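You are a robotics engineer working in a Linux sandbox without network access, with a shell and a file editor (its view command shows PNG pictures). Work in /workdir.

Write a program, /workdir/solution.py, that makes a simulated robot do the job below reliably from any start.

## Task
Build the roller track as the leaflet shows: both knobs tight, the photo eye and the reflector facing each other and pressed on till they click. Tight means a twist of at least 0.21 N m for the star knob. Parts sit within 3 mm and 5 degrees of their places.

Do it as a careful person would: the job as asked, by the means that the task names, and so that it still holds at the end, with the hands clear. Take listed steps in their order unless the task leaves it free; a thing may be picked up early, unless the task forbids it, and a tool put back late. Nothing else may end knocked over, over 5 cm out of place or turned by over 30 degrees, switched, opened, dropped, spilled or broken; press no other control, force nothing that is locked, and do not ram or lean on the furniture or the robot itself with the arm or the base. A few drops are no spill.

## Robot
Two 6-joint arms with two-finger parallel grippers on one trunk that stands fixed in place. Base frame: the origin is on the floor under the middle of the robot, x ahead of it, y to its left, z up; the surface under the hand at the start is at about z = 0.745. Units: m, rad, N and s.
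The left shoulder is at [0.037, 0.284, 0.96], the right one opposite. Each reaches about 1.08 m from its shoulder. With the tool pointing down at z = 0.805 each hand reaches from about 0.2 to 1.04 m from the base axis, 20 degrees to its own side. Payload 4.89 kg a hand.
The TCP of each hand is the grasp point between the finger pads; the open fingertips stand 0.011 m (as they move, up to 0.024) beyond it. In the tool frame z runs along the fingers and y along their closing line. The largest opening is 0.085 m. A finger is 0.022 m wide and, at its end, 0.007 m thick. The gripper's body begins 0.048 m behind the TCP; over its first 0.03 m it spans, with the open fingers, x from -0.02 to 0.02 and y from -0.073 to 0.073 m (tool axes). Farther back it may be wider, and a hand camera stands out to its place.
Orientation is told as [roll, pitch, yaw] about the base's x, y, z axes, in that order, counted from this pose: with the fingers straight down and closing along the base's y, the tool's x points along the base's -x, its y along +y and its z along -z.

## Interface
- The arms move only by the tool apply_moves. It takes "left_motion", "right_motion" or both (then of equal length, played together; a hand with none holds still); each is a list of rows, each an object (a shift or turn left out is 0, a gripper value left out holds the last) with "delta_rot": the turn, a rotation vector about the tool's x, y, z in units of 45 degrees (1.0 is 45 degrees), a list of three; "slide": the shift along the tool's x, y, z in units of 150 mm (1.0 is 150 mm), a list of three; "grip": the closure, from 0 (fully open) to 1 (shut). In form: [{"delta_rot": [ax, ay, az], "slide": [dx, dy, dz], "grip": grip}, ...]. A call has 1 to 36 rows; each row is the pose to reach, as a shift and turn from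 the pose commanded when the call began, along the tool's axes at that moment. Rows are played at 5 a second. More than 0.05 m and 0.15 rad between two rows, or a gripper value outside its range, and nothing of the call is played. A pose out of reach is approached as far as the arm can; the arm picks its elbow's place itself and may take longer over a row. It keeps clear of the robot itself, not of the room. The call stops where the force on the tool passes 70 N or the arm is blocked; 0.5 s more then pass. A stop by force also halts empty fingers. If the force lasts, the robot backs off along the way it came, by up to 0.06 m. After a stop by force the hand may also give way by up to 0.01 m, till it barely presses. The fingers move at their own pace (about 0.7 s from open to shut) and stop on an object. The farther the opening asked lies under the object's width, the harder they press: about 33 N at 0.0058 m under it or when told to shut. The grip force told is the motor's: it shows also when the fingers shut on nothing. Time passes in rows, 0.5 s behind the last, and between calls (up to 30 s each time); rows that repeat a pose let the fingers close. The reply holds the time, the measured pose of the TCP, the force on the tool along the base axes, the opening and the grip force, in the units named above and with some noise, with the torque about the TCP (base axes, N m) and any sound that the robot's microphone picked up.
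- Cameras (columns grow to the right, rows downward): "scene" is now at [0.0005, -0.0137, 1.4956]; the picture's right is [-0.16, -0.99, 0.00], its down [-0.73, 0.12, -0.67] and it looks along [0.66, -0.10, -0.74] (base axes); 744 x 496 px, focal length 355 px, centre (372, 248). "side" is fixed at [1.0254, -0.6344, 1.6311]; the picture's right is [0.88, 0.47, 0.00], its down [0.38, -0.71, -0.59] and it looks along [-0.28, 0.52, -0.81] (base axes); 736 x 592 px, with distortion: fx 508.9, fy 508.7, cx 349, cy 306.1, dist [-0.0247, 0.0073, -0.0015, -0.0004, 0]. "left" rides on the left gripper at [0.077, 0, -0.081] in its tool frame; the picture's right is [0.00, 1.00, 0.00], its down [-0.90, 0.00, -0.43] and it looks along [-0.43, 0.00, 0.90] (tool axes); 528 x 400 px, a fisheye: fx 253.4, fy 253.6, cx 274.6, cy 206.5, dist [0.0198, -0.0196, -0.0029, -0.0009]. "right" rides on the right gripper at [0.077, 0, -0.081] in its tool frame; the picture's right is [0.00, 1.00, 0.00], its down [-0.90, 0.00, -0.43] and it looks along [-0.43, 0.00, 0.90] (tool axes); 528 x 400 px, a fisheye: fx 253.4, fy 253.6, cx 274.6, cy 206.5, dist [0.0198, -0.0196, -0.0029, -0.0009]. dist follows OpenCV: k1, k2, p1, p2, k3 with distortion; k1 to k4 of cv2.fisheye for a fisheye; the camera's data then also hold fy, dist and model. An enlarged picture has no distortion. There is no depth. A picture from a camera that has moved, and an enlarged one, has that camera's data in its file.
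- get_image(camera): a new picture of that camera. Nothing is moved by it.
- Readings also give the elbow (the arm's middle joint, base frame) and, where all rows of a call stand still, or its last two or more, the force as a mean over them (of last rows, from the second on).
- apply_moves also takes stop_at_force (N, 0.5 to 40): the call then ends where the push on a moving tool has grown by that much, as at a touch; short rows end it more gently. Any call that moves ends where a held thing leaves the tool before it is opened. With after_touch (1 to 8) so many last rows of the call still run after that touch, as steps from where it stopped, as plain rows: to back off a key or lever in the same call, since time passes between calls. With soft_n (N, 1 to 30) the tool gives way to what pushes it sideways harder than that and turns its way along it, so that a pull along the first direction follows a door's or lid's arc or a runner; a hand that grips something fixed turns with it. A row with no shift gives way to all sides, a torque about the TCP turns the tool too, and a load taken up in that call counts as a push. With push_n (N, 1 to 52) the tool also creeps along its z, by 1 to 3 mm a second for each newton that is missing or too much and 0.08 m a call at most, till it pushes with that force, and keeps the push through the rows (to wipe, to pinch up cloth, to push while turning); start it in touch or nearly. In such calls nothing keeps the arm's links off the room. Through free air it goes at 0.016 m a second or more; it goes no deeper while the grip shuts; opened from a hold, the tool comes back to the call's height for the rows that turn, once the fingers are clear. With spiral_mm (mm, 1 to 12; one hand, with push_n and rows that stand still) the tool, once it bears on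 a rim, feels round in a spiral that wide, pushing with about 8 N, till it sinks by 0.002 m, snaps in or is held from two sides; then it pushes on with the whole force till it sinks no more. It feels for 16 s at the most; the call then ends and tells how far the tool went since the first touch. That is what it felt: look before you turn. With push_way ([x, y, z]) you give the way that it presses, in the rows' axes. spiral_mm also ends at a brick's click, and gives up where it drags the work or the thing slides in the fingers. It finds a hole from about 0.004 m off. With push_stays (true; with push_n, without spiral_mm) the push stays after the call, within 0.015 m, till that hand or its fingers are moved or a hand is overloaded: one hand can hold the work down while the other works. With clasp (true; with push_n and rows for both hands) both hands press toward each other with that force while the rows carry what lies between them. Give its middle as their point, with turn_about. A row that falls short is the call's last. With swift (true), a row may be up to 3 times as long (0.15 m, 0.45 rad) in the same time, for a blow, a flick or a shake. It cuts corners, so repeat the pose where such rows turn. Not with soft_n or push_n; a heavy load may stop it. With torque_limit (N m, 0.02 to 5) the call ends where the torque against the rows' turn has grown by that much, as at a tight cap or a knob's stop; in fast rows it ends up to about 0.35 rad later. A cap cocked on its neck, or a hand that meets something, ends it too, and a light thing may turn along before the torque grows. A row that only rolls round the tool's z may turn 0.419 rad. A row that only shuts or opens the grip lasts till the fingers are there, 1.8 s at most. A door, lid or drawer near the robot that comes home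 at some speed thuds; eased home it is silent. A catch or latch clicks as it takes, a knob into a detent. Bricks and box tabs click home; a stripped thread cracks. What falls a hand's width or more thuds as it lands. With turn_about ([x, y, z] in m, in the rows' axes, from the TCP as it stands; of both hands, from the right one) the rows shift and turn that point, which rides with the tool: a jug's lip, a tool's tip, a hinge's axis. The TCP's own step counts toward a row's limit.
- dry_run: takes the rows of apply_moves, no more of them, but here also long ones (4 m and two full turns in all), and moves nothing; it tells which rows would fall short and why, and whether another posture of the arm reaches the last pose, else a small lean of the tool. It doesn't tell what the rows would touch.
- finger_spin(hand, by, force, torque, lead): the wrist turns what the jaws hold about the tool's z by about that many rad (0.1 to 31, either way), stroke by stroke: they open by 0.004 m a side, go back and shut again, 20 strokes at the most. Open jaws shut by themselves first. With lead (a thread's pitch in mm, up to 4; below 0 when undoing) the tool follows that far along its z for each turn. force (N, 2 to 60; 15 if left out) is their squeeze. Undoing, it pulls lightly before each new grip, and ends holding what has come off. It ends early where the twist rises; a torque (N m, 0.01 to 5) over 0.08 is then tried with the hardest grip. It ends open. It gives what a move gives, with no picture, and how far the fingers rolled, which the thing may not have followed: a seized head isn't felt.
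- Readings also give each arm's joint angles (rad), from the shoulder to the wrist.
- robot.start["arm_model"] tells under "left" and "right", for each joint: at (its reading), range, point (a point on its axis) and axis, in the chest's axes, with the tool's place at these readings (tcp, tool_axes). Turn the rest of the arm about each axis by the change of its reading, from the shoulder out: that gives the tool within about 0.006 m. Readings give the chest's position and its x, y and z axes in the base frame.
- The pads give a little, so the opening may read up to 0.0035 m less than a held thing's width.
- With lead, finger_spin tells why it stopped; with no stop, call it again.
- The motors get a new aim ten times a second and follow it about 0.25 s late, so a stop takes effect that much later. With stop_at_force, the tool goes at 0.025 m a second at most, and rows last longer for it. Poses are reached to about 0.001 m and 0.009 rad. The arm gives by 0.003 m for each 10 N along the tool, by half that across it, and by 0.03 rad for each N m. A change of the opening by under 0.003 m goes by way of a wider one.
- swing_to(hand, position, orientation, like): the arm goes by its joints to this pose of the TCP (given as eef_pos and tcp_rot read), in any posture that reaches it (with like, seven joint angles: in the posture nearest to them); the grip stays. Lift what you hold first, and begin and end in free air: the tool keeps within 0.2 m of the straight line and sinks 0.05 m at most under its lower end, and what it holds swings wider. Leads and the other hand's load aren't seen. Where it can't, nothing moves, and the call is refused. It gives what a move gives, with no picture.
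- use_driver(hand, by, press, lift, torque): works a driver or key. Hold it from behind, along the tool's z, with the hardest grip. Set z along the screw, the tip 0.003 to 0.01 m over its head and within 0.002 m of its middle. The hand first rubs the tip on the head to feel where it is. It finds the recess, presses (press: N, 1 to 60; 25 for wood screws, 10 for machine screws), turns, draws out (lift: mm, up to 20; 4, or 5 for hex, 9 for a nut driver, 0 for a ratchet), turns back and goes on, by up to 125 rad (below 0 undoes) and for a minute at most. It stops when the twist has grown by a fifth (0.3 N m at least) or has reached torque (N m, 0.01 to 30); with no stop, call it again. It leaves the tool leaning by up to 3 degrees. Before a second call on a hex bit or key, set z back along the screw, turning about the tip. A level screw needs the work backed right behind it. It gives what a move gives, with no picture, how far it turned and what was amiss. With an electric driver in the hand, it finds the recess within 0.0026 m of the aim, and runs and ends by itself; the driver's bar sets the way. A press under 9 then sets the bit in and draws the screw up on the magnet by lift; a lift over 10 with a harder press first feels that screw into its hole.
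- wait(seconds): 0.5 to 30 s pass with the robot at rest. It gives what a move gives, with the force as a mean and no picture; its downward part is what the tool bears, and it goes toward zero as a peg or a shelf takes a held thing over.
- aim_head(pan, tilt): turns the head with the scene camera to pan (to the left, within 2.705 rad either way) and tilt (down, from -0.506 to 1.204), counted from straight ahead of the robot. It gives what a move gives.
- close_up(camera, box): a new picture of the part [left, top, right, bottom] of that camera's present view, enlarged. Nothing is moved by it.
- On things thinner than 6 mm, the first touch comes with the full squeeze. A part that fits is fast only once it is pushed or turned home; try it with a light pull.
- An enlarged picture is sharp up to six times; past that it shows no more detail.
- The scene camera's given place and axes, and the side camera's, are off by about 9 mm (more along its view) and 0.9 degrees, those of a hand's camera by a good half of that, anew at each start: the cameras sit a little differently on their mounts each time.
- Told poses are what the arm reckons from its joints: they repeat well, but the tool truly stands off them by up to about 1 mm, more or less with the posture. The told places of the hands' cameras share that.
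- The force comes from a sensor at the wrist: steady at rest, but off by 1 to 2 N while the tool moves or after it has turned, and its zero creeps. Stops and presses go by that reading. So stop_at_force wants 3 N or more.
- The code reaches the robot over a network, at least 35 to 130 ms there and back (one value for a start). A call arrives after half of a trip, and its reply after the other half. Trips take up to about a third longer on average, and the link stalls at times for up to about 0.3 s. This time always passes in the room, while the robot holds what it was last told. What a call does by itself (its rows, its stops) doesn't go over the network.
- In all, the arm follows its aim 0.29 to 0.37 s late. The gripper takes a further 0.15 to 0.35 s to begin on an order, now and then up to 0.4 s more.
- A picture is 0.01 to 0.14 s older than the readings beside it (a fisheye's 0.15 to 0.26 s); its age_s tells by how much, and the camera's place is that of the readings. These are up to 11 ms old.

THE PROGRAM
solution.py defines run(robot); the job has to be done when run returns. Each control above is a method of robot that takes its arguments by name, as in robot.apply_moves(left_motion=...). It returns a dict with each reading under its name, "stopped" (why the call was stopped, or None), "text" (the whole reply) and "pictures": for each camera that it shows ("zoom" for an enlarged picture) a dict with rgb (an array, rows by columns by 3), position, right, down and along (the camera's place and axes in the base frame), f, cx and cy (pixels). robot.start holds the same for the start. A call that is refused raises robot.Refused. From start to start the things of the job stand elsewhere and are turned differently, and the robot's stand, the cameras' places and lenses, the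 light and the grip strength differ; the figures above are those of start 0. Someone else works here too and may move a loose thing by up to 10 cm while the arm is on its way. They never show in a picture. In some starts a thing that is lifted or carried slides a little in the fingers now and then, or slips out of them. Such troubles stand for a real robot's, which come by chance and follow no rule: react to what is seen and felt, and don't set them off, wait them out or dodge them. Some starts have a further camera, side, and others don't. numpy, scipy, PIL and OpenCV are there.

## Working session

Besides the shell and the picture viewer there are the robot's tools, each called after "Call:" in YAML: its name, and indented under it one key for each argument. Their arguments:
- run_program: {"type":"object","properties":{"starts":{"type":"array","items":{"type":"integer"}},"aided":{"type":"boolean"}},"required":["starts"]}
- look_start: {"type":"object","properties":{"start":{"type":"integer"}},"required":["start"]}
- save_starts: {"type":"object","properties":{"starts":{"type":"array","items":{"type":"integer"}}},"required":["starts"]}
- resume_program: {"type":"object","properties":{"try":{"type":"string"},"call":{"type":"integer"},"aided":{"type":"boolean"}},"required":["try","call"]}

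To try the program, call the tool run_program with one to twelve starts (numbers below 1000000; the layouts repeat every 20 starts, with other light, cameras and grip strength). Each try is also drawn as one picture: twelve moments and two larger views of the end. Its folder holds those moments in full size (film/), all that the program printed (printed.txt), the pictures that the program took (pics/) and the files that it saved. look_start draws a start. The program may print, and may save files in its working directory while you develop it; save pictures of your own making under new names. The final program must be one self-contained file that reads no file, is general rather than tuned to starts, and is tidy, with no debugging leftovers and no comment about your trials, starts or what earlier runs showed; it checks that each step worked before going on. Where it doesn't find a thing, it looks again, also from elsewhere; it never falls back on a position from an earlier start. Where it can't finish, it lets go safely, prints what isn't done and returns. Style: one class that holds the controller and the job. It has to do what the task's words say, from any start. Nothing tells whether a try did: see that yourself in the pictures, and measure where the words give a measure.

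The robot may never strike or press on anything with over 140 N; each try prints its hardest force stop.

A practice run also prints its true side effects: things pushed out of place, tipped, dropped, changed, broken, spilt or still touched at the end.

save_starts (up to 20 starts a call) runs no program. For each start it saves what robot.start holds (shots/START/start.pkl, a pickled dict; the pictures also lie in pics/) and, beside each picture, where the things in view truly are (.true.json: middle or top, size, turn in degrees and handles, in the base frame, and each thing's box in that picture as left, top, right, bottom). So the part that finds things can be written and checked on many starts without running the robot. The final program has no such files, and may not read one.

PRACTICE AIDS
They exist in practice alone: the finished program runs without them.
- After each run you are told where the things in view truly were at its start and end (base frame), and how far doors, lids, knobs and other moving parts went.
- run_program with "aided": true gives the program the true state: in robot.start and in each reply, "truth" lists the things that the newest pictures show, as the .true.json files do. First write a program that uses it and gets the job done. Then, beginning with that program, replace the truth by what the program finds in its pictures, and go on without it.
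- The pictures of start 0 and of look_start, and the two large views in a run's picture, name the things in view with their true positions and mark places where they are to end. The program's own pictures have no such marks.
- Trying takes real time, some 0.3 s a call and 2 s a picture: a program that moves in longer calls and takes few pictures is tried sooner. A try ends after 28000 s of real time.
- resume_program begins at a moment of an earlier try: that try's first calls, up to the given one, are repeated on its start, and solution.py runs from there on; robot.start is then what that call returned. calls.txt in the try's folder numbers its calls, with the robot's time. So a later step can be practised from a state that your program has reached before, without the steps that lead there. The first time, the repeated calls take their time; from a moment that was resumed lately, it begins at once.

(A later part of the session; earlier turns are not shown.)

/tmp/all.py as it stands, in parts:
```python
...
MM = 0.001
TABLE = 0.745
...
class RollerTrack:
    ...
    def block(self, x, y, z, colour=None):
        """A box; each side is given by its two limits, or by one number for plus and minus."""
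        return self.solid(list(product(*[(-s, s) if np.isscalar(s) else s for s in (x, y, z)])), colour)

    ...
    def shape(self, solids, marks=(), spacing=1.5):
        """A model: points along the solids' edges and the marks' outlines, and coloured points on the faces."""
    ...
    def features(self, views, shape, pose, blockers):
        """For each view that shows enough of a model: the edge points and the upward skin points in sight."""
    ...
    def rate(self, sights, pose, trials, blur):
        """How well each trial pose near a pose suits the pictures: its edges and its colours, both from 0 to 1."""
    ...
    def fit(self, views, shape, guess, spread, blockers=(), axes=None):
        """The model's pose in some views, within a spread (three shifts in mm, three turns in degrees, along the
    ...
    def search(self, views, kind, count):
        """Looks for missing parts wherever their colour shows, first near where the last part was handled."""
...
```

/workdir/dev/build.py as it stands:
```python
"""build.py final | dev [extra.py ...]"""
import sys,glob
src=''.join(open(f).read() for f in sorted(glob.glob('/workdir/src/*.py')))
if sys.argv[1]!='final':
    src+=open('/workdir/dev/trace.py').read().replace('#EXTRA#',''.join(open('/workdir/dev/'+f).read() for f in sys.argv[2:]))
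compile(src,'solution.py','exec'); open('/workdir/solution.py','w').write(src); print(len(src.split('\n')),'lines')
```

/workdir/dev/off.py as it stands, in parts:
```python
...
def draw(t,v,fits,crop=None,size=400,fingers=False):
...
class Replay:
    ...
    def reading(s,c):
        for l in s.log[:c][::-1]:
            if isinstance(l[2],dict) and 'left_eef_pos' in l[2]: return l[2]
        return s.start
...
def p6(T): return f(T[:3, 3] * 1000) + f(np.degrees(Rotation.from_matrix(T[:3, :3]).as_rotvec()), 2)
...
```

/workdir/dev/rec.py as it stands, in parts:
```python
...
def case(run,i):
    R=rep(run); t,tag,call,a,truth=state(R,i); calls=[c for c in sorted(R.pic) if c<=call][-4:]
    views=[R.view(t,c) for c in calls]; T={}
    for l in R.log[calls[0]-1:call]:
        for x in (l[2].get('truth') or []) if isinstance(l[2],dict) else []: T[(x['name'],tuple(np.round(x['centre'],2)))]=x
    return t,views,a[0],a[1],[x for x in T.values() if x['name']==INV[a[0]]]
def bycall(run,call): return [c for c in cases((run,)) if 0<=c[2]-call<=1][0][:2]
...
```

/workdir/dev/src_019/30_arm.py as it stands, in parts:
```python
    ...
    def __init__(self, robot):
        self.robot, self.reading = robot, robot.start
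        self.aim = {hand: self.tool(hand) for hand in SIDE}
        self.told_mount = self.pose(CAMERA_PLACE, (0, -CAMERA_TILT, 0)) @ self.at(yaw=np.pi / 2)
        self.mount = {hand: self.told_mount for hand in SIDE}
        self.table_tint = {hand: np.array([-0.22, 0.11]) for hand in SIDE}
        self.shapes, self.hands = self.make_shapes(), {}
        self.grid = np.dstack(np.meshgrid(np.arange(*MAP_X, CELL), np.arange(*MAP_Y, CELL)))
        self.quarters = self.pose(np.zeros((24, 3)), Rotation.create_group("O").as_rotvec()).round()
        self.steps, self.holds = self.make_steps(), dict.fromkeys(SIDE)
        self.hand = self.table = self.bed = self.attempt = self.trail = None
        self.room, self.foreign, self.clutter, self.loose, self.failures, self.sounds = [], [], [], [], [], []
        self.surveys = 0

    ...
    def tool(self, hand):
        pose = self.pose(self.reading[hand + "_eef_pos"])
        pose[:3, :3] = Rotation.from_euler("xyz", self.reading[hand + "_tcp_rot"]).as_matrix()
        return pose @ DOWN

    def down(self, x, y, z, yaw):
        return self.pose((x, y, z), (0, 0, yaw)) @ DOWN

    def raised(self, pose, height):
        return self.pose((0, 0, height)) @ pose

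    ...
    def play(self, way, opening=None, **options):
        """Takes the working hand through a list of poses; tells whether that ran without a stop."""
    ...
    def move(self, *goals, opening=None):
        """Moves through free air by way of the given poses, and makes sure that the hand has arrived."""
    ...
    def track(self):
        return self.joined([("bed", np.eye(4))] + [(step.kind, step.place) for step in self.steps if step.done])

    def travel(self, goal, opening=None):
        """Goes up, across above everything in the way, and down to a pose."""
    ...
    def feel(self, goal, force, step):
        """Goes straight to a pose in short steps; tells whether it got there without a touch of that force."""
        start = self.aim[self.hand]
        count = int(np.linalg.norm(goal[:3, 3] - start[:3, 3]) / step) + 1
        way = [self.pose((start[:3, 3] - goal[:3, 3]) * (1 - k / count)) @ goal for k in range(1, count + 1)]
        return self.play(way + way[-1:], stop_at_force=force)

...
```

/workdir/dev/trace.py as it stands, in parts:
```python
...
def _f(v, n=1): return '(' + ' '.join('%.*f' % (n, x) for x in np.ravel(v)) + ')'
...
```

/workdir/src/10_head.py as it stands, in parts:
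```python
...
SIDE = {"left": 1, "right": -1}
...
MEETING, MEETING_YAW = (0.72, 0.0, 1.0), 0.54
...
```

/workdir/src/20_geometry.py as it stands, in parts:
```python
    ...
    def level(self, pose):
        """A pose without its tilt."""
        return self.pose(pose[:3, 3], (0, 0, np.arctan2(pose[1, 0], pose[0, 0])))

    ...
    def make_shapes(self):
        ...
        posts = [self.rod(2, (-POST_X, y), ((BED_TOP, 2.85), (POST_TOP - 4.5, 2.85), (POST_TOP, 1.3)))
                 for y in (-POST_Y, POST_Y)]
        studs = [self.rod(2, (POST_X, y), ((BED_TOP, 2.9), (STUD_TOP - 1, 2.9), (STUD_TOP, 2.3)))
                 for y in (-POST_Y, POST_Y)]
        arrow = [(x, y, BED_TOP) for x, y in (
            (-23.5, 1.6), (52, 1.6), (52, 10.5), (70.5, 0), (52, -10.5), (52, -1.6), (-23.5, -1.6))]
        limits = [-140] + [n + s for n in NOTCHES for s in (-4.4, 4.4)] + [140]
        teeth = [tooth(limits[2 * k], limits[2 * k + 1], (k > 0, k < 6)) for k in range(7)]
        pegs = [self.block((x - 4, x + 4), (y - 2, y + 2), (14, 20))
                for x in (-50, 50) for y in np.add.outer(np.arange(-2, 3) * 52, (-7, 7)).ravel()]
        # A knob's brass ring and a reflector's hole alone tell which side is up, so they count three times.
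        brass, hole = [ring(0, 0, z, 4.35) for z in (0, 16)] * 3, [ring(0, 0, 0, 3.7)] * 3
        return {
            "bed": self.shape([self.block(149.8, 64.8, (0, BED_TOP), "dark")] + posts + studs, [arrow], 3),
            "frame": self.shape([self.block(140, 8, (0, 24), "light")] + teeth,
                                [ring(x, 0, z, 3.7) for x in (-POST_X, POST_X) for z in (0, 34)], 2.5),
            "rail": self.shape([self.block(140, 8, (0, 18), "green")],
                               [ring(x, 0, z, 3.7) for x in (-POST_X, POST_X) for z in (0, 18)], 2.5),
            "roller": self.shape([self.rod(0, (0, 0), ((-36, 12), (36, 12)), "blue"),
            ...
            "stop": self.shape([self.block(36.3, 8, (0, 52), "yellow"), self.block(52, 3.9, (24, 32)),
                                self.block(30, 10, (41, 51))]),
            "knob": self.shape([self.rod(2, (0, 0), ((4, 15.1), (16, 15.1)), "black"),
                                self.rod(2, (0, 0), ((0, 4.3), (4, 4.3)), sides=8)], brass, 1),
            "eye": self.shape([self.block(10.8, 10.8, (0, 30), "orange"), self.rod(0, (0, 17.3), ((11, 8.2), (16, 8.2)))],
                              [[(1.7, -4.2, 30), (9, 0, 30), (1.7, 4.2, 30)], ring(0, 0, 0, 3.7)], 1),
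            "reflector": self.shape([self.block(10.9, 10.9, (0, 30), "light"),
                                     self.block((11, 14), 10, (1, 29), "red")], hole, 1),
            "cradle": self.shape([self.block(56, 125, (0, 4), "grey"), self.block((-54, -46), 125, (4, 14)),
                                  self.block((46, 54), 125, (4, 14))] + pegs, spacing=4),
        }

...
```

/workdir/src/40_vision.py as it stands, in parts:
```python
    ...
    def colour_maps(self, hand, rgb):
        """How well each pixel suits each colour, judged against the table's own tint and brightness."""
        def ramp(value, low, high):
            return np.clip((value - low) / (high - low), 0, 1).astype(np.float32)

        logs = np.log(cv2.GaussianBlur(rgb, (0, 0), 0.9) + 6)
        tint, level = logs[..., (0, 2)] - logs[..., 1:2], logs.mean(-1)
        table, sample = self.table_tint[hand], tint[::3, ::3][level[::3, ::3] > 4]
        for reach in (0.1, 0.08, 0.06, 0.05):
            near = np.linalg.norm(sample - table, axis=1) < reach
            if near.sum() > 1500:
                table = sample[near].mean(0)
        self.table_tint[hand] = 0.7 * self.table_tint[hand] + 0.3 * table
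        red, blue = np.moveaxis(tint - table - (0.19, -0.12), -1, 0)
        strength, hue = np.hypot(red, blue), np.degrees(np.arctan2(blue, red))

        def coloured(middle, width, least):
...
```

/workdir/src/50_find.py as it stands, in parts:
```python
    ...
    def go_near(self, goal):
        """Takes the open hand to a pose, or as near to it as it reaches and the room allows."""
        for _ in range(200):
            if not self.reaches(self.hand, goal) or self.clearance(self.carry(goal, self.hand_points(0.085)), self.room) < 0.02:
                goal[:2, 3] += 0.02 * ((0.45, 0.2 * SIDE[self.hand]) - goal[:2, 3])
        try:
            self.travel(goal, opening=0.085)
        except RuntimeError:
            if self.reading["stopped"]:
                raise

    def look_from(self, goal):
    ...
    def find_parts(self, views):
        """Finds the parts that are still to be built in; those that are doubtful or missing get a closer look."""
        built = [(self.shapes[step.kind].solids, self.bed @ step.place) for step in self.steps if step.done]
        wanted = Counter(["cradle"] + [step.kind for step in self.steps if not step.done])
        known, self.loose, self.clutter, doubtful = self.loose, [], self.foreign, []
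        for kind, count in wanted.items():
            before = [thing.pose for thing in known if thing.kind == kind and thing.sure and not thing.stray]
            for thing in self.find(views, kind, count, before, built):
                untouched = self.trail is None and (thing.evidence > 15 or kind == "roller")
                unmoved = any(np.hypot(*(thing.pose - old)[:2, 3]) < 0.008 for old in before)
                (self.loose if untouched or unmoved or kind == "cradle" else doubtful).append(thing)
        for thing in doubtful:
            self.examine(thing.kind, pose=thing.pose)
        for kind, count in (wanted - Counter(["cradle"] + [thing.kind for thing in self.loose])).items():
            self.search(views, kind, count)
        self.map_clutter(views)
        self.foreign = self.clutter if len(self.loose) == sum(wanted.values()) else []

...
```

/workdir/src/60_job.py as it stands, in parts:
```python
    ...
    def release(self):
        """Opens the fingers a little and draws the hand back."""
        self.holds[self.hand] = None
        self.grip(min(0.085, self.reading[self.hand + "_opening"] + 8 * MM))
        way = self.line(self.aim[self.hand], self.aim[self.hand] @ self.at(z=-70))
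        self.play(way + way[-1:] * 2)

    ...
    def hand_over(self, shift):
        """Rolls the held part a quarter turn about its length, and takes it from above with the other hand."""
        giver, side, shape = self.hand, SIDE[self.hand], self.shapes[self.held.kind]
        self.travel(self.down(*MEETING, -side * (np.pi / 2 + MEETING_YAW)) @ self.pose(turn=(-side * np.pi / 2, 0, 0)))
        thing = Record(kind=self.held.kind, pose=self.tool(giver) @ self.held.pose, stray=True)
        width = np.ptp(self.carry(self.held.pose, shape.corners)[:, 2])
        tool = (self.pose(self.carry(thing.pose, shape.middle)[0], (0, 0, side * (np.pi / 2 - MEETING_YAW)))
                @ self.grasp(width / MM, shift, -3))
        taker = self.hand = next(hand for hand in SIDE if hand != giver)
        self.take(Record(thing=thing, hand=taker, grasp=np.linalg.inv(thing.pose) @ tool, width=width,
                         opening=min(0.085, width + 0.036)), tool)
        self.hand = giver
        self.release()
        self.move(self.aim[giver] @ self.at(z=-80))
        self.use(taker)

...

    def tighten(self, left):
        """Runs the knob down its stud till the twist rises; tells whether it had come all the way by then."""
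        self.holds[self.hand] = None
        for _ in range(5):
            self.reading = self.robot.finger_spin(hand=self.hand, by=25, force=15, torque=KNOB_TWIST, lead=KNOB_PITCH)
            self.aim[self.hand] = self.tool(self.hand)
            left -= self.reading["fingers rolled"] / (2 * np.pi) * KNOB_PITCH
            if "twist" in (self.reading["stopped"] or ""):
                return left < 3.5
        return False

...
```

View /tmp/m.png

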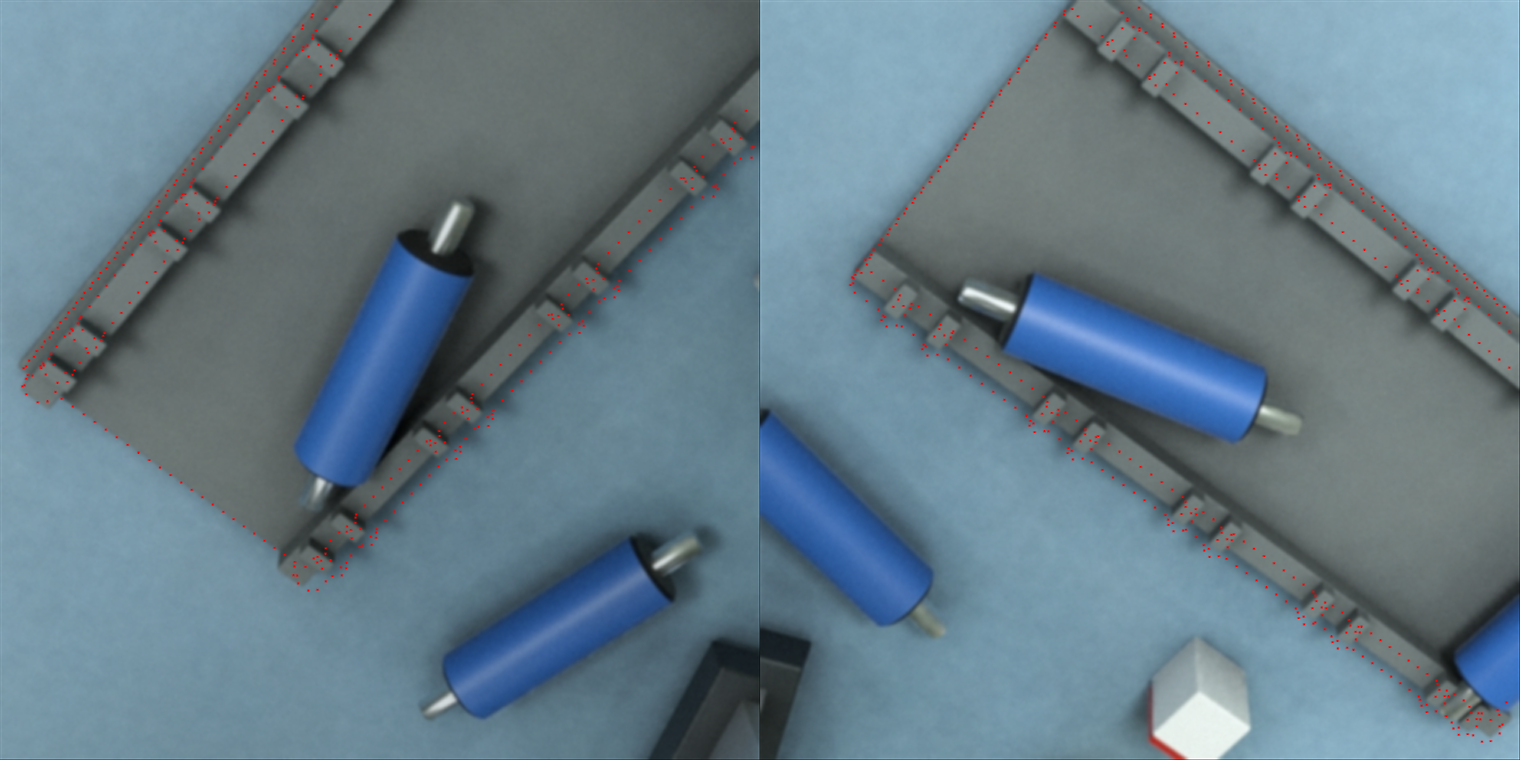

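```bash
cd /workdir && cat > /tmp/v5.py <<'E'
exec(open('/workdir/dev/rec.py').read())
V=[]
for c in (168,288):
    t,views,kind,point,T=case(*bycall('020_start87',c)); V+=views
pose=t.pose((.6356,.257,TABLE),(0,0,np.pi/2))
def mk(p):
    B,b,i,o,h,pi,po,y0,y1,ph=p
    pegs=[t.block(sorted((s*pi,s*po)),sorted((y+u*y0,y+u*y1)),(h,ph)) for s in (-1,1) for y in np.arange(-2,3)*52 for u in (-1,1)]
    return t.shape([t.block(B,125,(0,b),'grey'),t.block((-o,-i),125,(b,h)),t.block((i,o),125,(b,h))]+pegs,spacing=3)
def score(p):
    sh=mk(p); S=t.features(V,sh,pose,()); tr=np.array([t.pose((x*MM,y*MM,0))@pose for x in (-.5,0,.5) for y in (-.5,0,.5)])
    return t.rate(S,pose,tr,1)[0].max()
p=np.array([56,4,42,50,14,41.5,50.5,5,9,20.]); best=score(p); print(best)
for step in (1,1,.5):
    for k in range(len(p)):
        for d in (step,-step):
            while True:
                q=p.copy(); q[k]+=d; s=score(q)
                if s<=best: break
                p,best=q,s
    print(p,best,flush=True)
r=t.fit(V[:4],mk(p),pose,(3,3,.1,.1,.1,.5),(),pose); print(p6(r.pose),r.edge,r.colour,r.merit)
cv2.imwrite('/tmp/m.png',np.hstack([draw(t,v,[r],None,760) for v in V[:2]])[...,::-1])
E
OMP_NUM_THREADS=1 timeout 560 python3 /tmp/v5.py
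```

```text
0.49696750933553346
[57.   3.  42.  52.  14.  41.5 51.5  5.  10.  20. ] 0.611660570964137
[57.   2.  42.  52.  14.  42.5 51.5  5.  10.  19. ] 0.614852712773594
[56.5  2.  42.  52.  14.5 42.  52.   5.   9.5 19. ] 0.6463775168805889
(635.6 257.3 745.0)(0.01 -0.00 89.87) 0.5643720946489112 0.7533151726973685 0.8548306223133892
```

View /tmp/m.png

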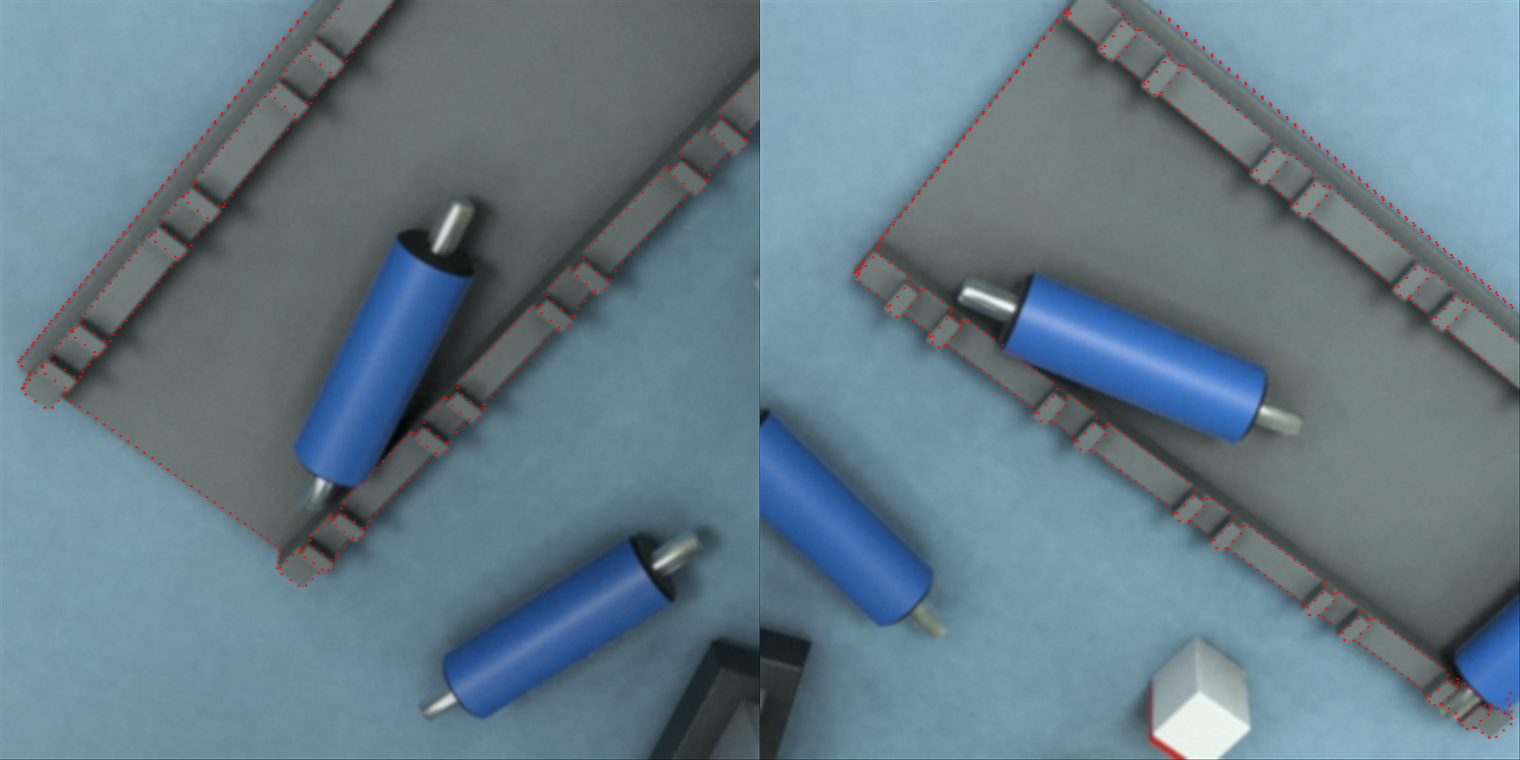

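```bash
cd /workdir && python3 - <<'E'
import glob,re
for f in sorted(glob.glob('runs/01[679]*/dev.txt')+glob.glob('runs/020*/dev.txt')):
    L=open(f).read().split('\n')
    for i,l in enumerate(L):
        if l.startswith('< LEFT knob') and not L[i-1].startswith('> lower'):
            j=i-1
            while not L[j].startswith('> lower'): j-=1
            g=lambda s:[float(x) for x in re.search(r'\(([-\d. ]+)\) F\(([-\d. ]+)\)',s).group(0).replace('F','').replace('(',' ').replace(')',' ').split()]
            try: a,b=g(L[j-1]),g(L[i-1])
            except Exception: continue
            sp=[re.search(r'rolled: ([\d.]+).*strokes: (\d+)( \| stopped: (.{12}))?',x) for x in L[i+1:i+6] if 'finger_spin' in x]
            print(f[7:8]+f[15:17],l[12:],'n%d'%(i-j-1),'dxy %4.1f %4.1f'%(b[0]-a[0],b[1]-a[1]),'F %4.1f %4.1f %4.1f'%tuple(b[3:]),'%.0f'%sum(float(m.group(1)) for m in sp if m), sp and sp[-1] and sp[-1].group(4),end=' || ' )
    print()
E
grep -A6 "> tighten" runs/020_start88/dev.txt | cut -c1-420 | head -5; grep -A2 "> tighten" runs/020_start86/dev.txt | cut -c120-520 | head -3
```

```text
67/ 6.4 n1 dxy -0.6 -0.2 F  0.5 -0.3  0.1 38 the twist at || 67/ 6.9 n1 dxy -0.5 -0.1 F  0.5 -0.1 -0.5 38 the twist at || 
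68/ 6.0 n1 dxy  0.0  0.3 F -0.4 -0.1  0.5 38 the twist at || 68/ 6.2 n1 dxy  0.1  0.3 F  0.1 -0.3  0.9 38 the twist at || 
62/ 6.4 n1 dxy -0.1 -0.1 F -0.1 -0.3  0.5 38 the twist at || 62/ 6.2 n1 dxy  0.5  0.0 F -0.3 -0.3  0.7 38 the twist at || 
65/ 5.7 n1 dxy -0.7 -0.2 F  0.3  0.3  0.3 38 the twist at || 65/ 5.5 n1 dxy  0.2 -0.6 F -0.7  0.1  0.3 38 the twist at || 
66/ 6.2 n1 dxy -0.1 -0.3 F -0.5  0.7  0.3 37 the twist at || 66/ 15.9 n23 dxy -1.8  0.6 F -0.3  0.1  0.4 0 [] || 66/ 16.0 n23 dxy -2.3 -0.2 F  0.1  0.2  1.3 0 [] || 66/ 16.0 n23 dxy -1.9  0.5 F  0.2  0.1  0.8 0 [] || 66/ 15.7 n23 dxy -1.3  0.3 F -0.7 -0.2 -0.3 0 [] || 
68/ 6.5 n1 dxy -0.2  0.7 F -0.1 -0.1  0.4 38 the twist at || 68/ 7.1 n1 dxy -0.2  0.0 F  0.1 -0.1  0.7 38 the twist at || 
70/ 6.1 n1 dxy -0.1 -0.5 F -0.6  0.5  0.1 38 the twist at || 70/ 5.5 n1 dxy -0.2  0.1 F -0.5 -0.6 -0.8 38 the twist at || 
71/ 6.0 n1 dxy -0.2  0.5 F  0.3 -0.3  0.0 38 the twist at || 71/ 6.0 n1 dxy -0.1  0.0 F -0.3  0.5  0.0 38 the twist at || 
72/ 5.1 n1 dxy -0.6 -0.2 F  0.7 -0.6  0.2 38 the twist at || 72/ 6.2 n1 dxy  0.2 -0.1 F -1.0 -0.1  0.0 38 the twist at || 

74/ 5.5 n1 dxy -0.2  0.5 F  0.0  0.3  0.4 38 the twist at || 74/ 6.2 n1 dxy -0.8  0.6 F -0.4  0.1 -0.1 38 the twist at || 
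75/ 6.9 n1 dxy  0.0  0.2 F -0.2  0.0  0.5 38 the twist at || 75/ 5.6 n1 dxy  0.0  0.0 F -0.2  0.6  0.5 38 the twist at || 
76/ 5.1 n1 dxy  0.4  0.7 F  0.0 -0.4  0.8 38 the twist at || 76/ -2.5 n1 dxy  0.1  0.3 F  1.3  0.4 -0.2 53 None || 76/ -3.2 n1 dxy  0.0  0.0 F  0.0  0.2  0.4 68 None || 76/ -3.0 n1 dxy  0.0 -0.1 F  0.2  0.4  1.1 52 None || 76/ -3.0 n1 dxy  0.0  0.0 F -0.1  0.0 -0.3 63 None || 76/ -3.2 n1 dxy -0.1  0.0 F -1.8 -2.2  0.2 67 None || 76/ -3.2 n1 dxy  0.0 -0.1 F  0.0  0.4  0.3 63 None || 76/ -3.3 n1 dxy  0.0  0.0 F  0.0 -0.4  0.6 66 None || 76/ -3.4 n1 dxy -0.1 -0.1 F  0.1  0.2  0.6 66 None || 
77/ 6.4 n1 dxy  0.0  0.1 F -0.1  0.1  0.5 38 the twist at || 77/ 5.8 n1 dxy -0.3 -0.4 F -0.1 -0.6  0.1 38 the twist at || 
98/ 6.7 n1 dxy  0.0 -0.2 F  0.7  1.0 -0.7 38 the twist at || 98/ 6.3 n1 dxy  0.1 -0.5 F -0.6 -0.3  0.9 38 the twist at || 
99/ 5.8 n1 dxy  0.4 -0.1 F  0.4  0.2 -0.3 38 the twist at || 99/ 6.3 n1 dxy  0.3  0.3 F  0.3  0.0  1.1 38 the twist at || 

91/ 5.8 n1 dxy -0.3  0.3 F  0.3  0.0  0.1 38 the twist at || 
93/ 5.3 n1 dxy -0.4  0.1 F  0.0  0.5  0.3 38 the twist at || 93/ 6.0 n1 dxy  0.2  0.5 F -1.0  0.6  0.7 38 the twist at || 
94/ 6.0 n1 dxy -0.1  0.1 F  0.6  0.4  0.3 38 the twist at || 94/ 5.9 n1 dxy  0.0  0.0 F  0.5  0.5  0.4 38 the twist at || 
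96/ 5.4 n1 dxy -0.2  0.6 F -1.0  2.2  0.2 38 the twist at || 96/ 5.8 n1 dxy  0.4 -0.4 F  0.6 -0.2  0.3 38 the twist at || 
99/ 5.7 n1 dxy -0.3  0.6 F -0.2 -0.3  0.1 39 the twist at || 99/ 5.6 n1 dxy -0.3 -0.4 F  0.4  0.2  0.9 38 the twist at || 
00/ 5.6 n1 dxy -0.3 -0.5 F  0.1 -0.3  0.9 38 the twist at || 00/ 5.5 n1 dxy -0.3 -0.8 F -0.5 -0.4 -0.4 38 the twist at || 
01/ 6.2 n1 dxy  0.5 -0.7 F -0.3  0.3  0.5 38 the twist at || 01/ 5.1 n1 dxy  0.2  0.4 F  0.8 -0.1  0.0 38 the twist at || 
02/ 5.9 n1 dxy  0.2 -0.2 F  0.6 -0.5 -0.1 38 the twist at || 02/ 5.2 n1 dxy -0.5  0.2 F -0.2  0.3 -0.1 38 the twist at || 
03/ 6.6 n1 dxy  0.3  0.4 F  0.1  1.2  0.8 38 the twist at || 03/ 6.6 n1 dxy  0.7  0.3 F  0.0  0.1  1.0 38 the twist at || 
04/ 6.4 n1 dxy -0.3  0.2 F  0.3  0.3  0.1 38 the twist at || 04/ 5.4 n1 dxy -0.2 -0.1 F -0.3 -0.4  0.2 38 the twist at || 
05/ 6.4 n1 dxy -0.3  1.5 F -0.2  2.3 -3.7 41 the twist at || 05/ 6.0 n1 dxy -0.7  0.9 F  0.2  0.2 -0.4 38 the twist at || 
06/ 5.7 n1 dxy  1.2  0.3 F  2.7  1.6 -3.7 3 the jaws are || 06/ 5.8 n1 dxy -0.2  0.1 F  0.1 -0.7  1.0 38 the twist at || 06/ 5.6 n1 dxy -0.3 -0.2 F  0.2  0.5  0.7 38 the twist at || 
07/ 5.3 n1 dxy -0.1  0.3 F -0.1 -0.6  0.2 38 the twist at || 07/ 5.6 n1 dxy  0.1 -0.2 F -0.5 -0.2  0.3 38 the twist at || 
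08/ 6.5 n1 dxy -0.4 -0.5 F  0.1 -0.2 -0.1 38 the twist at || 08/ 5.5 n1 dxy -0.2 -0.5 F  0.6 -0.3  1.6 38 the twist at || 


01/ 6.3 n1 dxy -0.1  0.1 F -0.4  0.2  0.1 38 the twist at || 01/ 6.3 n1 dxy  0.1 -0.5 F -0.1  0.5 -0.5 38 the twist at || 
> tighten 6.463527399233504 t=536
  #199 r finger_spin {'by': 25, 'force': 15, 'torque': 0.3, 'lead': 1.0} (514.2 -154.5 101.1) F(-1.8 2.3 -2.8) T(-0.31 -0.26 -0.03) o48.0 g0 fingers rolled: 17.104 | strokes: 6
  #200 r finger_spin {'by': 25, 'force': 15, 'torque': 0.3, 'lead': 1.0} (514.1 -154.6 99.7) F(-1.6 2.1 -3.5) T(-0.29 -0.23 -0.01) o48.0 g0 fingers rolled: 15.708 | strokes: 6
  #201 r finger_spin {'by': 25, 'force': 15, 'torque': 0.3, 'lead': 1.0} (514.4 -154.7 99.4) F(0.1 -1.0 1.3) T(0.14 0.01 -0.03) o48.5 g0 fingers rolled: 5.288 | strokes: 4 | stopped: the twist at the wrist rose to the torque asked for
  #202 r   (514.4 -154.7 99.4) F(0.1 -1.2 1.0) T(0.17 0.01 -0.03) o56.5 g0 

.00 -0.02) o0.0 g22 fingers rolled: 3.316 | strokes: 2 | stopped: the grip shut on nothing
0.04 -0.01) o0.0 g22 fingers rolled: 0.0 | strokes: 0 | stopped: the jaws are shut, and hold nothing
```

```bash
cd /workdir && python3 - <<'E'
def sub(p,a,b,n=1):
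    s=open(p).read(); assert s.count(a)==n,(p,a,s.count(a)); open(p,'w').write(s.replace(a,b))
H,G,A,V,F,J=['src/'+x for x in ('10_head.py','20_geometry.py','30_arm.py','40_vision.py','50_find.py','60_job.py')]
sub(G,'''        pegs = [self.block((x - 4, x + 4), (y - 2, y + 2), (14, 20))
                for x in (-50, 50) for y in np.add.outer(np.arange(-2, 3) * 52, (-7, 7)).ravel()]
''','''        ledges = [self.block((x - 5, x + 5), 125, (4, 14)) for x in (-47, 47)]
        pegs = [self.block((x - 5, x + 5), (y - 2.4, y + 2.4), (14, 20))
                for x in (-47, 47) for y in np.add.outer(np.arange(-2, 3) * 52, (-7.3, 7.3)).ravel()]
''')
sub(G,'''self.shape([self.block(56, 125, (0, 4), "grey"), self.block((-54, -46), 125, (4, 14)),
                                  self.block((46, 54), 125, (4, 14))] + pegs, spacing=4),''','''self.shape([self.block(56, 125, (0, 4), "grey")] + ledges + pegs, spacing=4),''')
sub(F,'''        built = [(self.shapes[step.kind].solids, self.bed @ step.place) for step in self.steps if step.done]
''','''        built = [(self.track().solids, self.bed)]
''')
sub(A,'''        self.table_tint = {hand: np.array([-0.22, 0.11]) for hand in SIDE}
        self.shapes, self.hands = self.make_shapes(), {}
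''','''        self.shapes, self.hands, self.table_tint = self.make_shapes(), {}, {}
''')
sub(V,'''        table, sample = self.table_tint[hand], tint[::3, ::3][level[::3, ::3] > 4]
''','''        sample = tint[::3, ::3][level[::3, ::3] > 4]
        if hand not in self.table_tint:
            # The table is the bluest of the large things in a camera's first picture.
            self.table_tint[hand] = np.median(sample[np.argsort(sample @ (1, -1))[:len(sample) // 3]], axis=0)
        table = self.table_tint[hand]
''')
sub(J,'''        self.travel(self.down(*MEETING, -side * (np.pi / 2 + MEETING_YAW)) @ self.pose(turn=(-side * np.pi / 2, 0, 0)))
''','''        meeting = self.down(*MEETING, -side * (np.pi / 2 + MEETING_YAW))
        self.travel(meeting)
        self.move(meeting @ self.pose(turn=(-side * np.pi / 2, 0, 0)))
''')
E
cat > dev/x_knob.py <<'E'
class _Exp(_Dev):
    def run(s):
        s.hand = 'right'; top = s.raised(s.aim['right'], 0.001); c = top.copy()
        def tell(tag):
            p = s.tool('right')[:3, 3] * 1000
            return '%s (%.1f %.1f %.1f) F%s' % (tag, p[0], p[1], p[2] - 745, _f(s.reading['right_force']))
        for dx, dy in _OFF:
            a = s.pose((dx * MM, dy * MM, 0)) @ top
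            s.move(a); t0 = tell('at')
            s.feel(s.raised(a, -0.012), 5, 1.5 * MM); t1 = tell('touch')
            s.feel(a, 8, 1.5 * MM); s.move(s.raised(a, -0.002))
            s.play([s.aim['right']] * 12, soft_n=1, push_n=5); s.aim['right'] = s.tool('right'); t2 = tell('soft')
            s.feel(s.raised(s.aim['right'], 0.005), 8, 1.5 * MM)
            print(dx, dy, t0[:24], t1, t2)
_OFF = [(0, 0), (1, 0), (2, 0), (3, 0), (4, 0), (-1, 0), (1.5, 1), (1.5, 2), (1.5, -1), (1.5, -2), (1.5, 0)]
_MAIN = _Exp
E
python3 dev/build.py dev x_knob.py; sed -n 219,222p runs/020_start86/calls.txt
```

```text
1494 lines
219 672.8 s apply_moves
220 674.6 s apply_moves
221 676.0 s apply_moves
222 698.9 s finger_spin
```

Call:
resume_program:
  try: "020_start86"
  call: 220
  aided: true

```text
start 86: the program ran to its end; ended at 780 s after 60 calls; force stops 0; side effects: track knob is still touched; picture: runs/021_start86/film.png
truly, at the start (base frame, m): track bed middle [0.536, 0.061, 0.788], turned 81.0 degrees; side frame middle [0.598, -0.152, 0.762], turned 1.0 degrees; guide rail middle [0.694, -0.258, 0.754], turned 0.0 degrees; side frame middle [0.585, -0.201, 0.762], turned -2.0 degrees; guide rail middle [0.655, -0.367, 0.754], turned 171.0 degrees; conveyor roller middle [0.318, 0.264, 0.757], turned -154.0 degrees; conveyor roller middle [0.739, 0.392, 0.757], turned 115.0 degrees; conveyor roller middle [0.586, 0.308, 0.763], turned 0.0 degrees; conveyor roller middle [0.638, 0.308, 0.763], turned 0.0 degrees; conveyor roller middle [0.725, 0.277, 0.757], turned 180.0 degrees; end stop middle [0.708, 0.062, 0.771], turned 44.0 degrees; star knob middle [0.726, -0.03, 0.753], turned 53.0 degrees; star knob middle [0.688, -0.102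, 0.753], turned 158.0 degrees; photo eye middle [0.39, 0.207, 0.76], turned -153.0 degrees; reflector middle [0.671, 0.208, 0.76], turned 15.0 degrees; green lens middle [0.651, 0.565, 0.761], turned -90.0 degrees
truly, at the end (base frame, m): track bed middle [0.537, 0.064, 0.788], turned 81.0 degrees; side frame middle [0.582, 0.056, 0.78], turned 81.0 degrees; guide rail middle [0.582, 0.056, 0.806], turned -99.0 degrees; side frame middle [0.491, 0.071, 0.78], turned -99.0 degrees; guide rail middle [0.491, 0.071, 0.806], turned 81.0 degrees; conveyor roller middle [0.527, 0.001, 0.791], turned -99.0 degrees; conveyor roller middle [0.52, -0.041, 0.791], turned -100.0 degrees; conveyor roller middle [0.533, 0.042, 0.791], turned 81.0 degrees; conveyor roller middle [0.539, 0.084, 0.791], turned 81.0 degrees; conveyor roller middle [0.546, 0.125, 0.791], turned -99.0 degrees; end stop middle [0.553, 0.167, 0.789], turned 81.0 degrees; star knob middle [0.602, 0.177, 0.831], turned 126.0 degrees; star knob middle [0.688, -0.102, 0.753], turned 158.0 degrees; photo eye middle [0.39, 0.207, 0.76], turned -153.0 degrees; reflector middle [0.671, 0.208, 0.76], turned 15.0 degrees; roller cradle middle [0.586, 0.308, 0.755], turned -90.0 degrees
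0 0 at (600.8 180.7 107.7) F touch (601.4 181.1 103.4) F(2.9 1.2 -2.4) soft (600.9 181.0 103.7) F(0.4 1.6 5.2)
1 0 at (601.5 179.7 107.0) F touch (601.5 180.7 103.7) F(0.5 0.2 0.2) soft (601.4 180.7 103.5) F(-0.1 -0.5 4.1)
2 0 at (602.5 180.6 107.0) F touch (602.4 180.7 103.9) F(-1.0 1.1 0.1) soft (602.2 181.0 103.7) F(-0.8 -0.8 4.7)
3 0 at (604.1 180.6 106.8) F touch (603.6 180.8 103.9) F(-0.5 0.5 0.0) soft (604.4 180.8 103.9) F(1.2 -0.2 3.9)
4 0 at (604.2 180.6 106.9) F touch (604.0 180.8 103.9) F(-0.3 -0.7 0.5) soft (604.2 180.6 103.7) F(1.5 -0.1 5.1)
-1 0 at (599.5 180.3 106.7) F touch (599.3 180.4 105.3) F(1.1 0.0 1.2) soft (599.3 180.6 105.1) F(-0.9 -0.2 5.0)
1.5 1 at (602.4 181.2 107.1) F touch (604.2 181.2 106.0) F(3.1 1.1 0.1) soft (603.4 181.6 104.6) F(0.1 0.4 3.4)
1.5 2 at (601.2 182.2 106.8) F touch (603.6 182.7 104.8) F(5.6 0.9 -0.8) soft (602.1 183.1 105.3) F(-0.1 0.3 5.1)
CRASH (most recent call last):
  File "solution.py", line 1488, in run
    try: t.run()
         ~~~~~^^
  File "solution.py", line 1476, in run
    s.move(a); t0 = tell('at')
    ~~~~~~^^^
  File "solution.py", line 396, in move
    raise RuntimeError("a move fell short")
RuntimeError: a move fell short
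```

```bash
cd /workdir && python3 - <<'E'
def sub(p,a,b,n=1):
    s=open(p).read(); assert s.count(a)==n,(p,a,s.count(a)); open(p,'w').write(s.replace(a,b))
J='src/60_job.py'
sub(J,'''    def tighten(self, left):
        """Runs the knob down its stud till the twist rises; tells whether it had come all the way by then."""
        self.holds[self.hand] = None
''','''    def centre(self):
        """Sets the held knob down anew, a little further the way the stud pushes it, till it is pushed no more."""
        for _ in range(3):
            push = np.multiply(self.reading[self.hand + "_force"], (1, 1, 0))
            if np.linalg.norm(push) < 1.8:
                return
            aim = self.pose(1.2 * MM * push / np.linalg.norm(push)) @ self.aim[self.hand]
            self.play([self.raised(aim, 3 * MM)] * 3)
            self.feel(self.raised(aim, -5 * MM), 5, 1.5 * MM)

    def tighten(self, left):
        """Runs the knob down its stud till the twist rises; tells whether it had come all the way by then."""
        self.centre()
        self.holds[self.hand] = None
''')
sub(J,'''            if "twist" in (self.reading["stopped"] or ""):
                return left < 3.5
''','''            if self.reading["stopped"]:
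                return "twist" in self.reading["stopped"] and left < 3.5
''')
E
cat > dev/x_knob.py <<'E'
class _Exp(_Dev):
    def run(s):
        s.hand = 'right'
        s.feel(s.raised(s.aim['right'], -0.012), 5, 1.5 * MM)
        print('fast', s.tighten(6)); s.release()
_MAIN = _Exp
E
python3 dev/build.py dev x_knob.py
```

```text
1495 lines
```

Call:
resume_program:
  try: "020_start86"
  call: 220
  aided: true

```text
start 86: the program ran to its end; ended at 856 s after 8 calls; force stops 0; side effects: none; picture: runs/022_start86/film.png
truly, at the start (base frame, m): track bed middle [0.536, 0.061, 0.788], turned 81.0 degrees; side frame middle [0.598, -0.152, 0.762], turned 1.0 degrees; guide rail middle [0.694, -0.258, 0.754], turned 0.0 degrees; side frame middle [0.585, -0.201, 0.762], turned -2.0 degrees; guide rail middle [0.655, -0.367, 0.754], turned 171.0 degrees; conveyor roller middle [0.318, 0.264, 0.757], turned -154.0 degrees; conveyor roller middle [0.739, 0.392, 0.757], turned 115.0 degrees; conveyor roller middle [0.586, 0.308, 0.763], turned 0.0 degrees; conveyor roller middle [0.638, 0.308, 0.763], turned 0.0 degrees; conveyor roller middle [0.725, 0.277, 0.757], turned 180.0 degrees; end stop middle [0.708, 0.062, 0.771], turned 44.0 degrees; star knob middle [0.726, -0.03, 0.753], turned 53.0 degrees; star knob middle [0.688, -0.102, 0.753], turned 158.0 degrees; photo eye middle [0.39, 0.207, 0.76], turned -153.0 degrees; reflector middle [0.671, 0.208, 0.76], turned 15.0 degrees; green lens middle [0.651, 0.565, 0.761], turned -90.0 degrees
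truly, at the end (base frame, m): track bed middle [0.536, 0.062, 0.788], turned 81.0 degrees; side frame middle [0.582, 0.054, 0.78], turned 81.0 degrees; guide rail middle [0.582, 0.054, 0.806], turned -99.0 degrees; side frame middle [0.491, 0.069, 0.78], turned -99.0 degrees; guide rail middle [0.491, 0.069, 0.806], turned 81.0 degrees; conveyor roller middle [0.527, -0.001, 0.791], turned -99.0 degrees; conveyor roller middle [0.52, -0.043, 0.791], turned -99.0 degrees; conveyor roller middle [0.534, 0.04, 0.791], turned 81.0 degrees; conveyor roller middle [0.54, 0.082, 0.791], turned 81.0 degrees; conveyor roller middle [0.546, 0.123, 0.791], turned -99.0 degrees; end stop middle [0.553, 0.165, 0.789], turned 81.0 degrees; star knob middle [0.602, 0.181, 0.823], turned 38.0 degrees; star knob middle [0.688, -0.102, 0.753], turned 158.0 degrees; photo eye middle [0.39, 0.207, 0.76], turned -153.0 degrees; reflector middle [0.671, 0.208, 0.76], turned 15.0 degrees; roller cradle middle [0.586, 0.308, 0.755], turned -90.0 degrees
fast True
```

```bash
cd /workdir && cut -c1-260 $(ls -d runs/02*_start86 | tail -1)/dev.txt
```

```text
  #1 r  {'stop_at_force': 5} (602.3 181.0 103.8) F(2.2 2.0 -4.0) T(-0.18 -0.15 0.00) o31.5 g29 stopped in row 4 (right hand): FORCE
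> tighten 6 t=676
  #2 r   (601.2 181.9 108.0) F(-1.3 0.6 -0.6) T(-0.09 -0.18 -0.03) o31.5 g29 
  #3 r  {'stop_at_force': 5} (601.4 181.8 103.8) F(0.9 -0.7 1.2) T(0.10 0.11 0.01) o31.5 g29 stopped in row 7 (right hand): FORCE
  #4 r finger_spin {'by': 25, 'force': 15, 'torque': 0.3, 'lead': 1.0} (601.4 181.0 101.5) F(-4.2 -13.4 1.4) T(1.90 -0.63 -0.15) o47.5 g0 fingers rolled: 19.024 | strokes: 7
  #5 r finger_spin {'by': 25, 'force': 15, 'torque': 0.3, 'lead': 1.0} (601.1 180.9 99.6) F(-4.9 -14.3 1.4) T(2.03 -0.75 -0.11) o47.5 g0 fingers rolled: 15.708 | strokes: 6
  #6 r finger_spin {'by': 25, 'force': 15, 'torque': 0.3, 'lead': 1.0} (601.2 181.0 99.2) F(-0.7 -1.4 -0.7) T(0.20 -0.10 -0.02) o47.1 g0 fingers rolled: 4.119 | strokes: 4 | stopped: the twist at the wrist rose to the torque asked for
  #7 r   (601.2 181.0 99.2) F(-0.1 -2.2 -0.6) T(0.29 -0.02 -0.01) o55.1 g0 
  #8 r   (600.2 181.2 169.2) F(-0.3 -2.1 -1.1) T(0.30 -0.05 -0.02) o55.1 g0 
real 204 s cpu 0 s calls 8 rss 111
```

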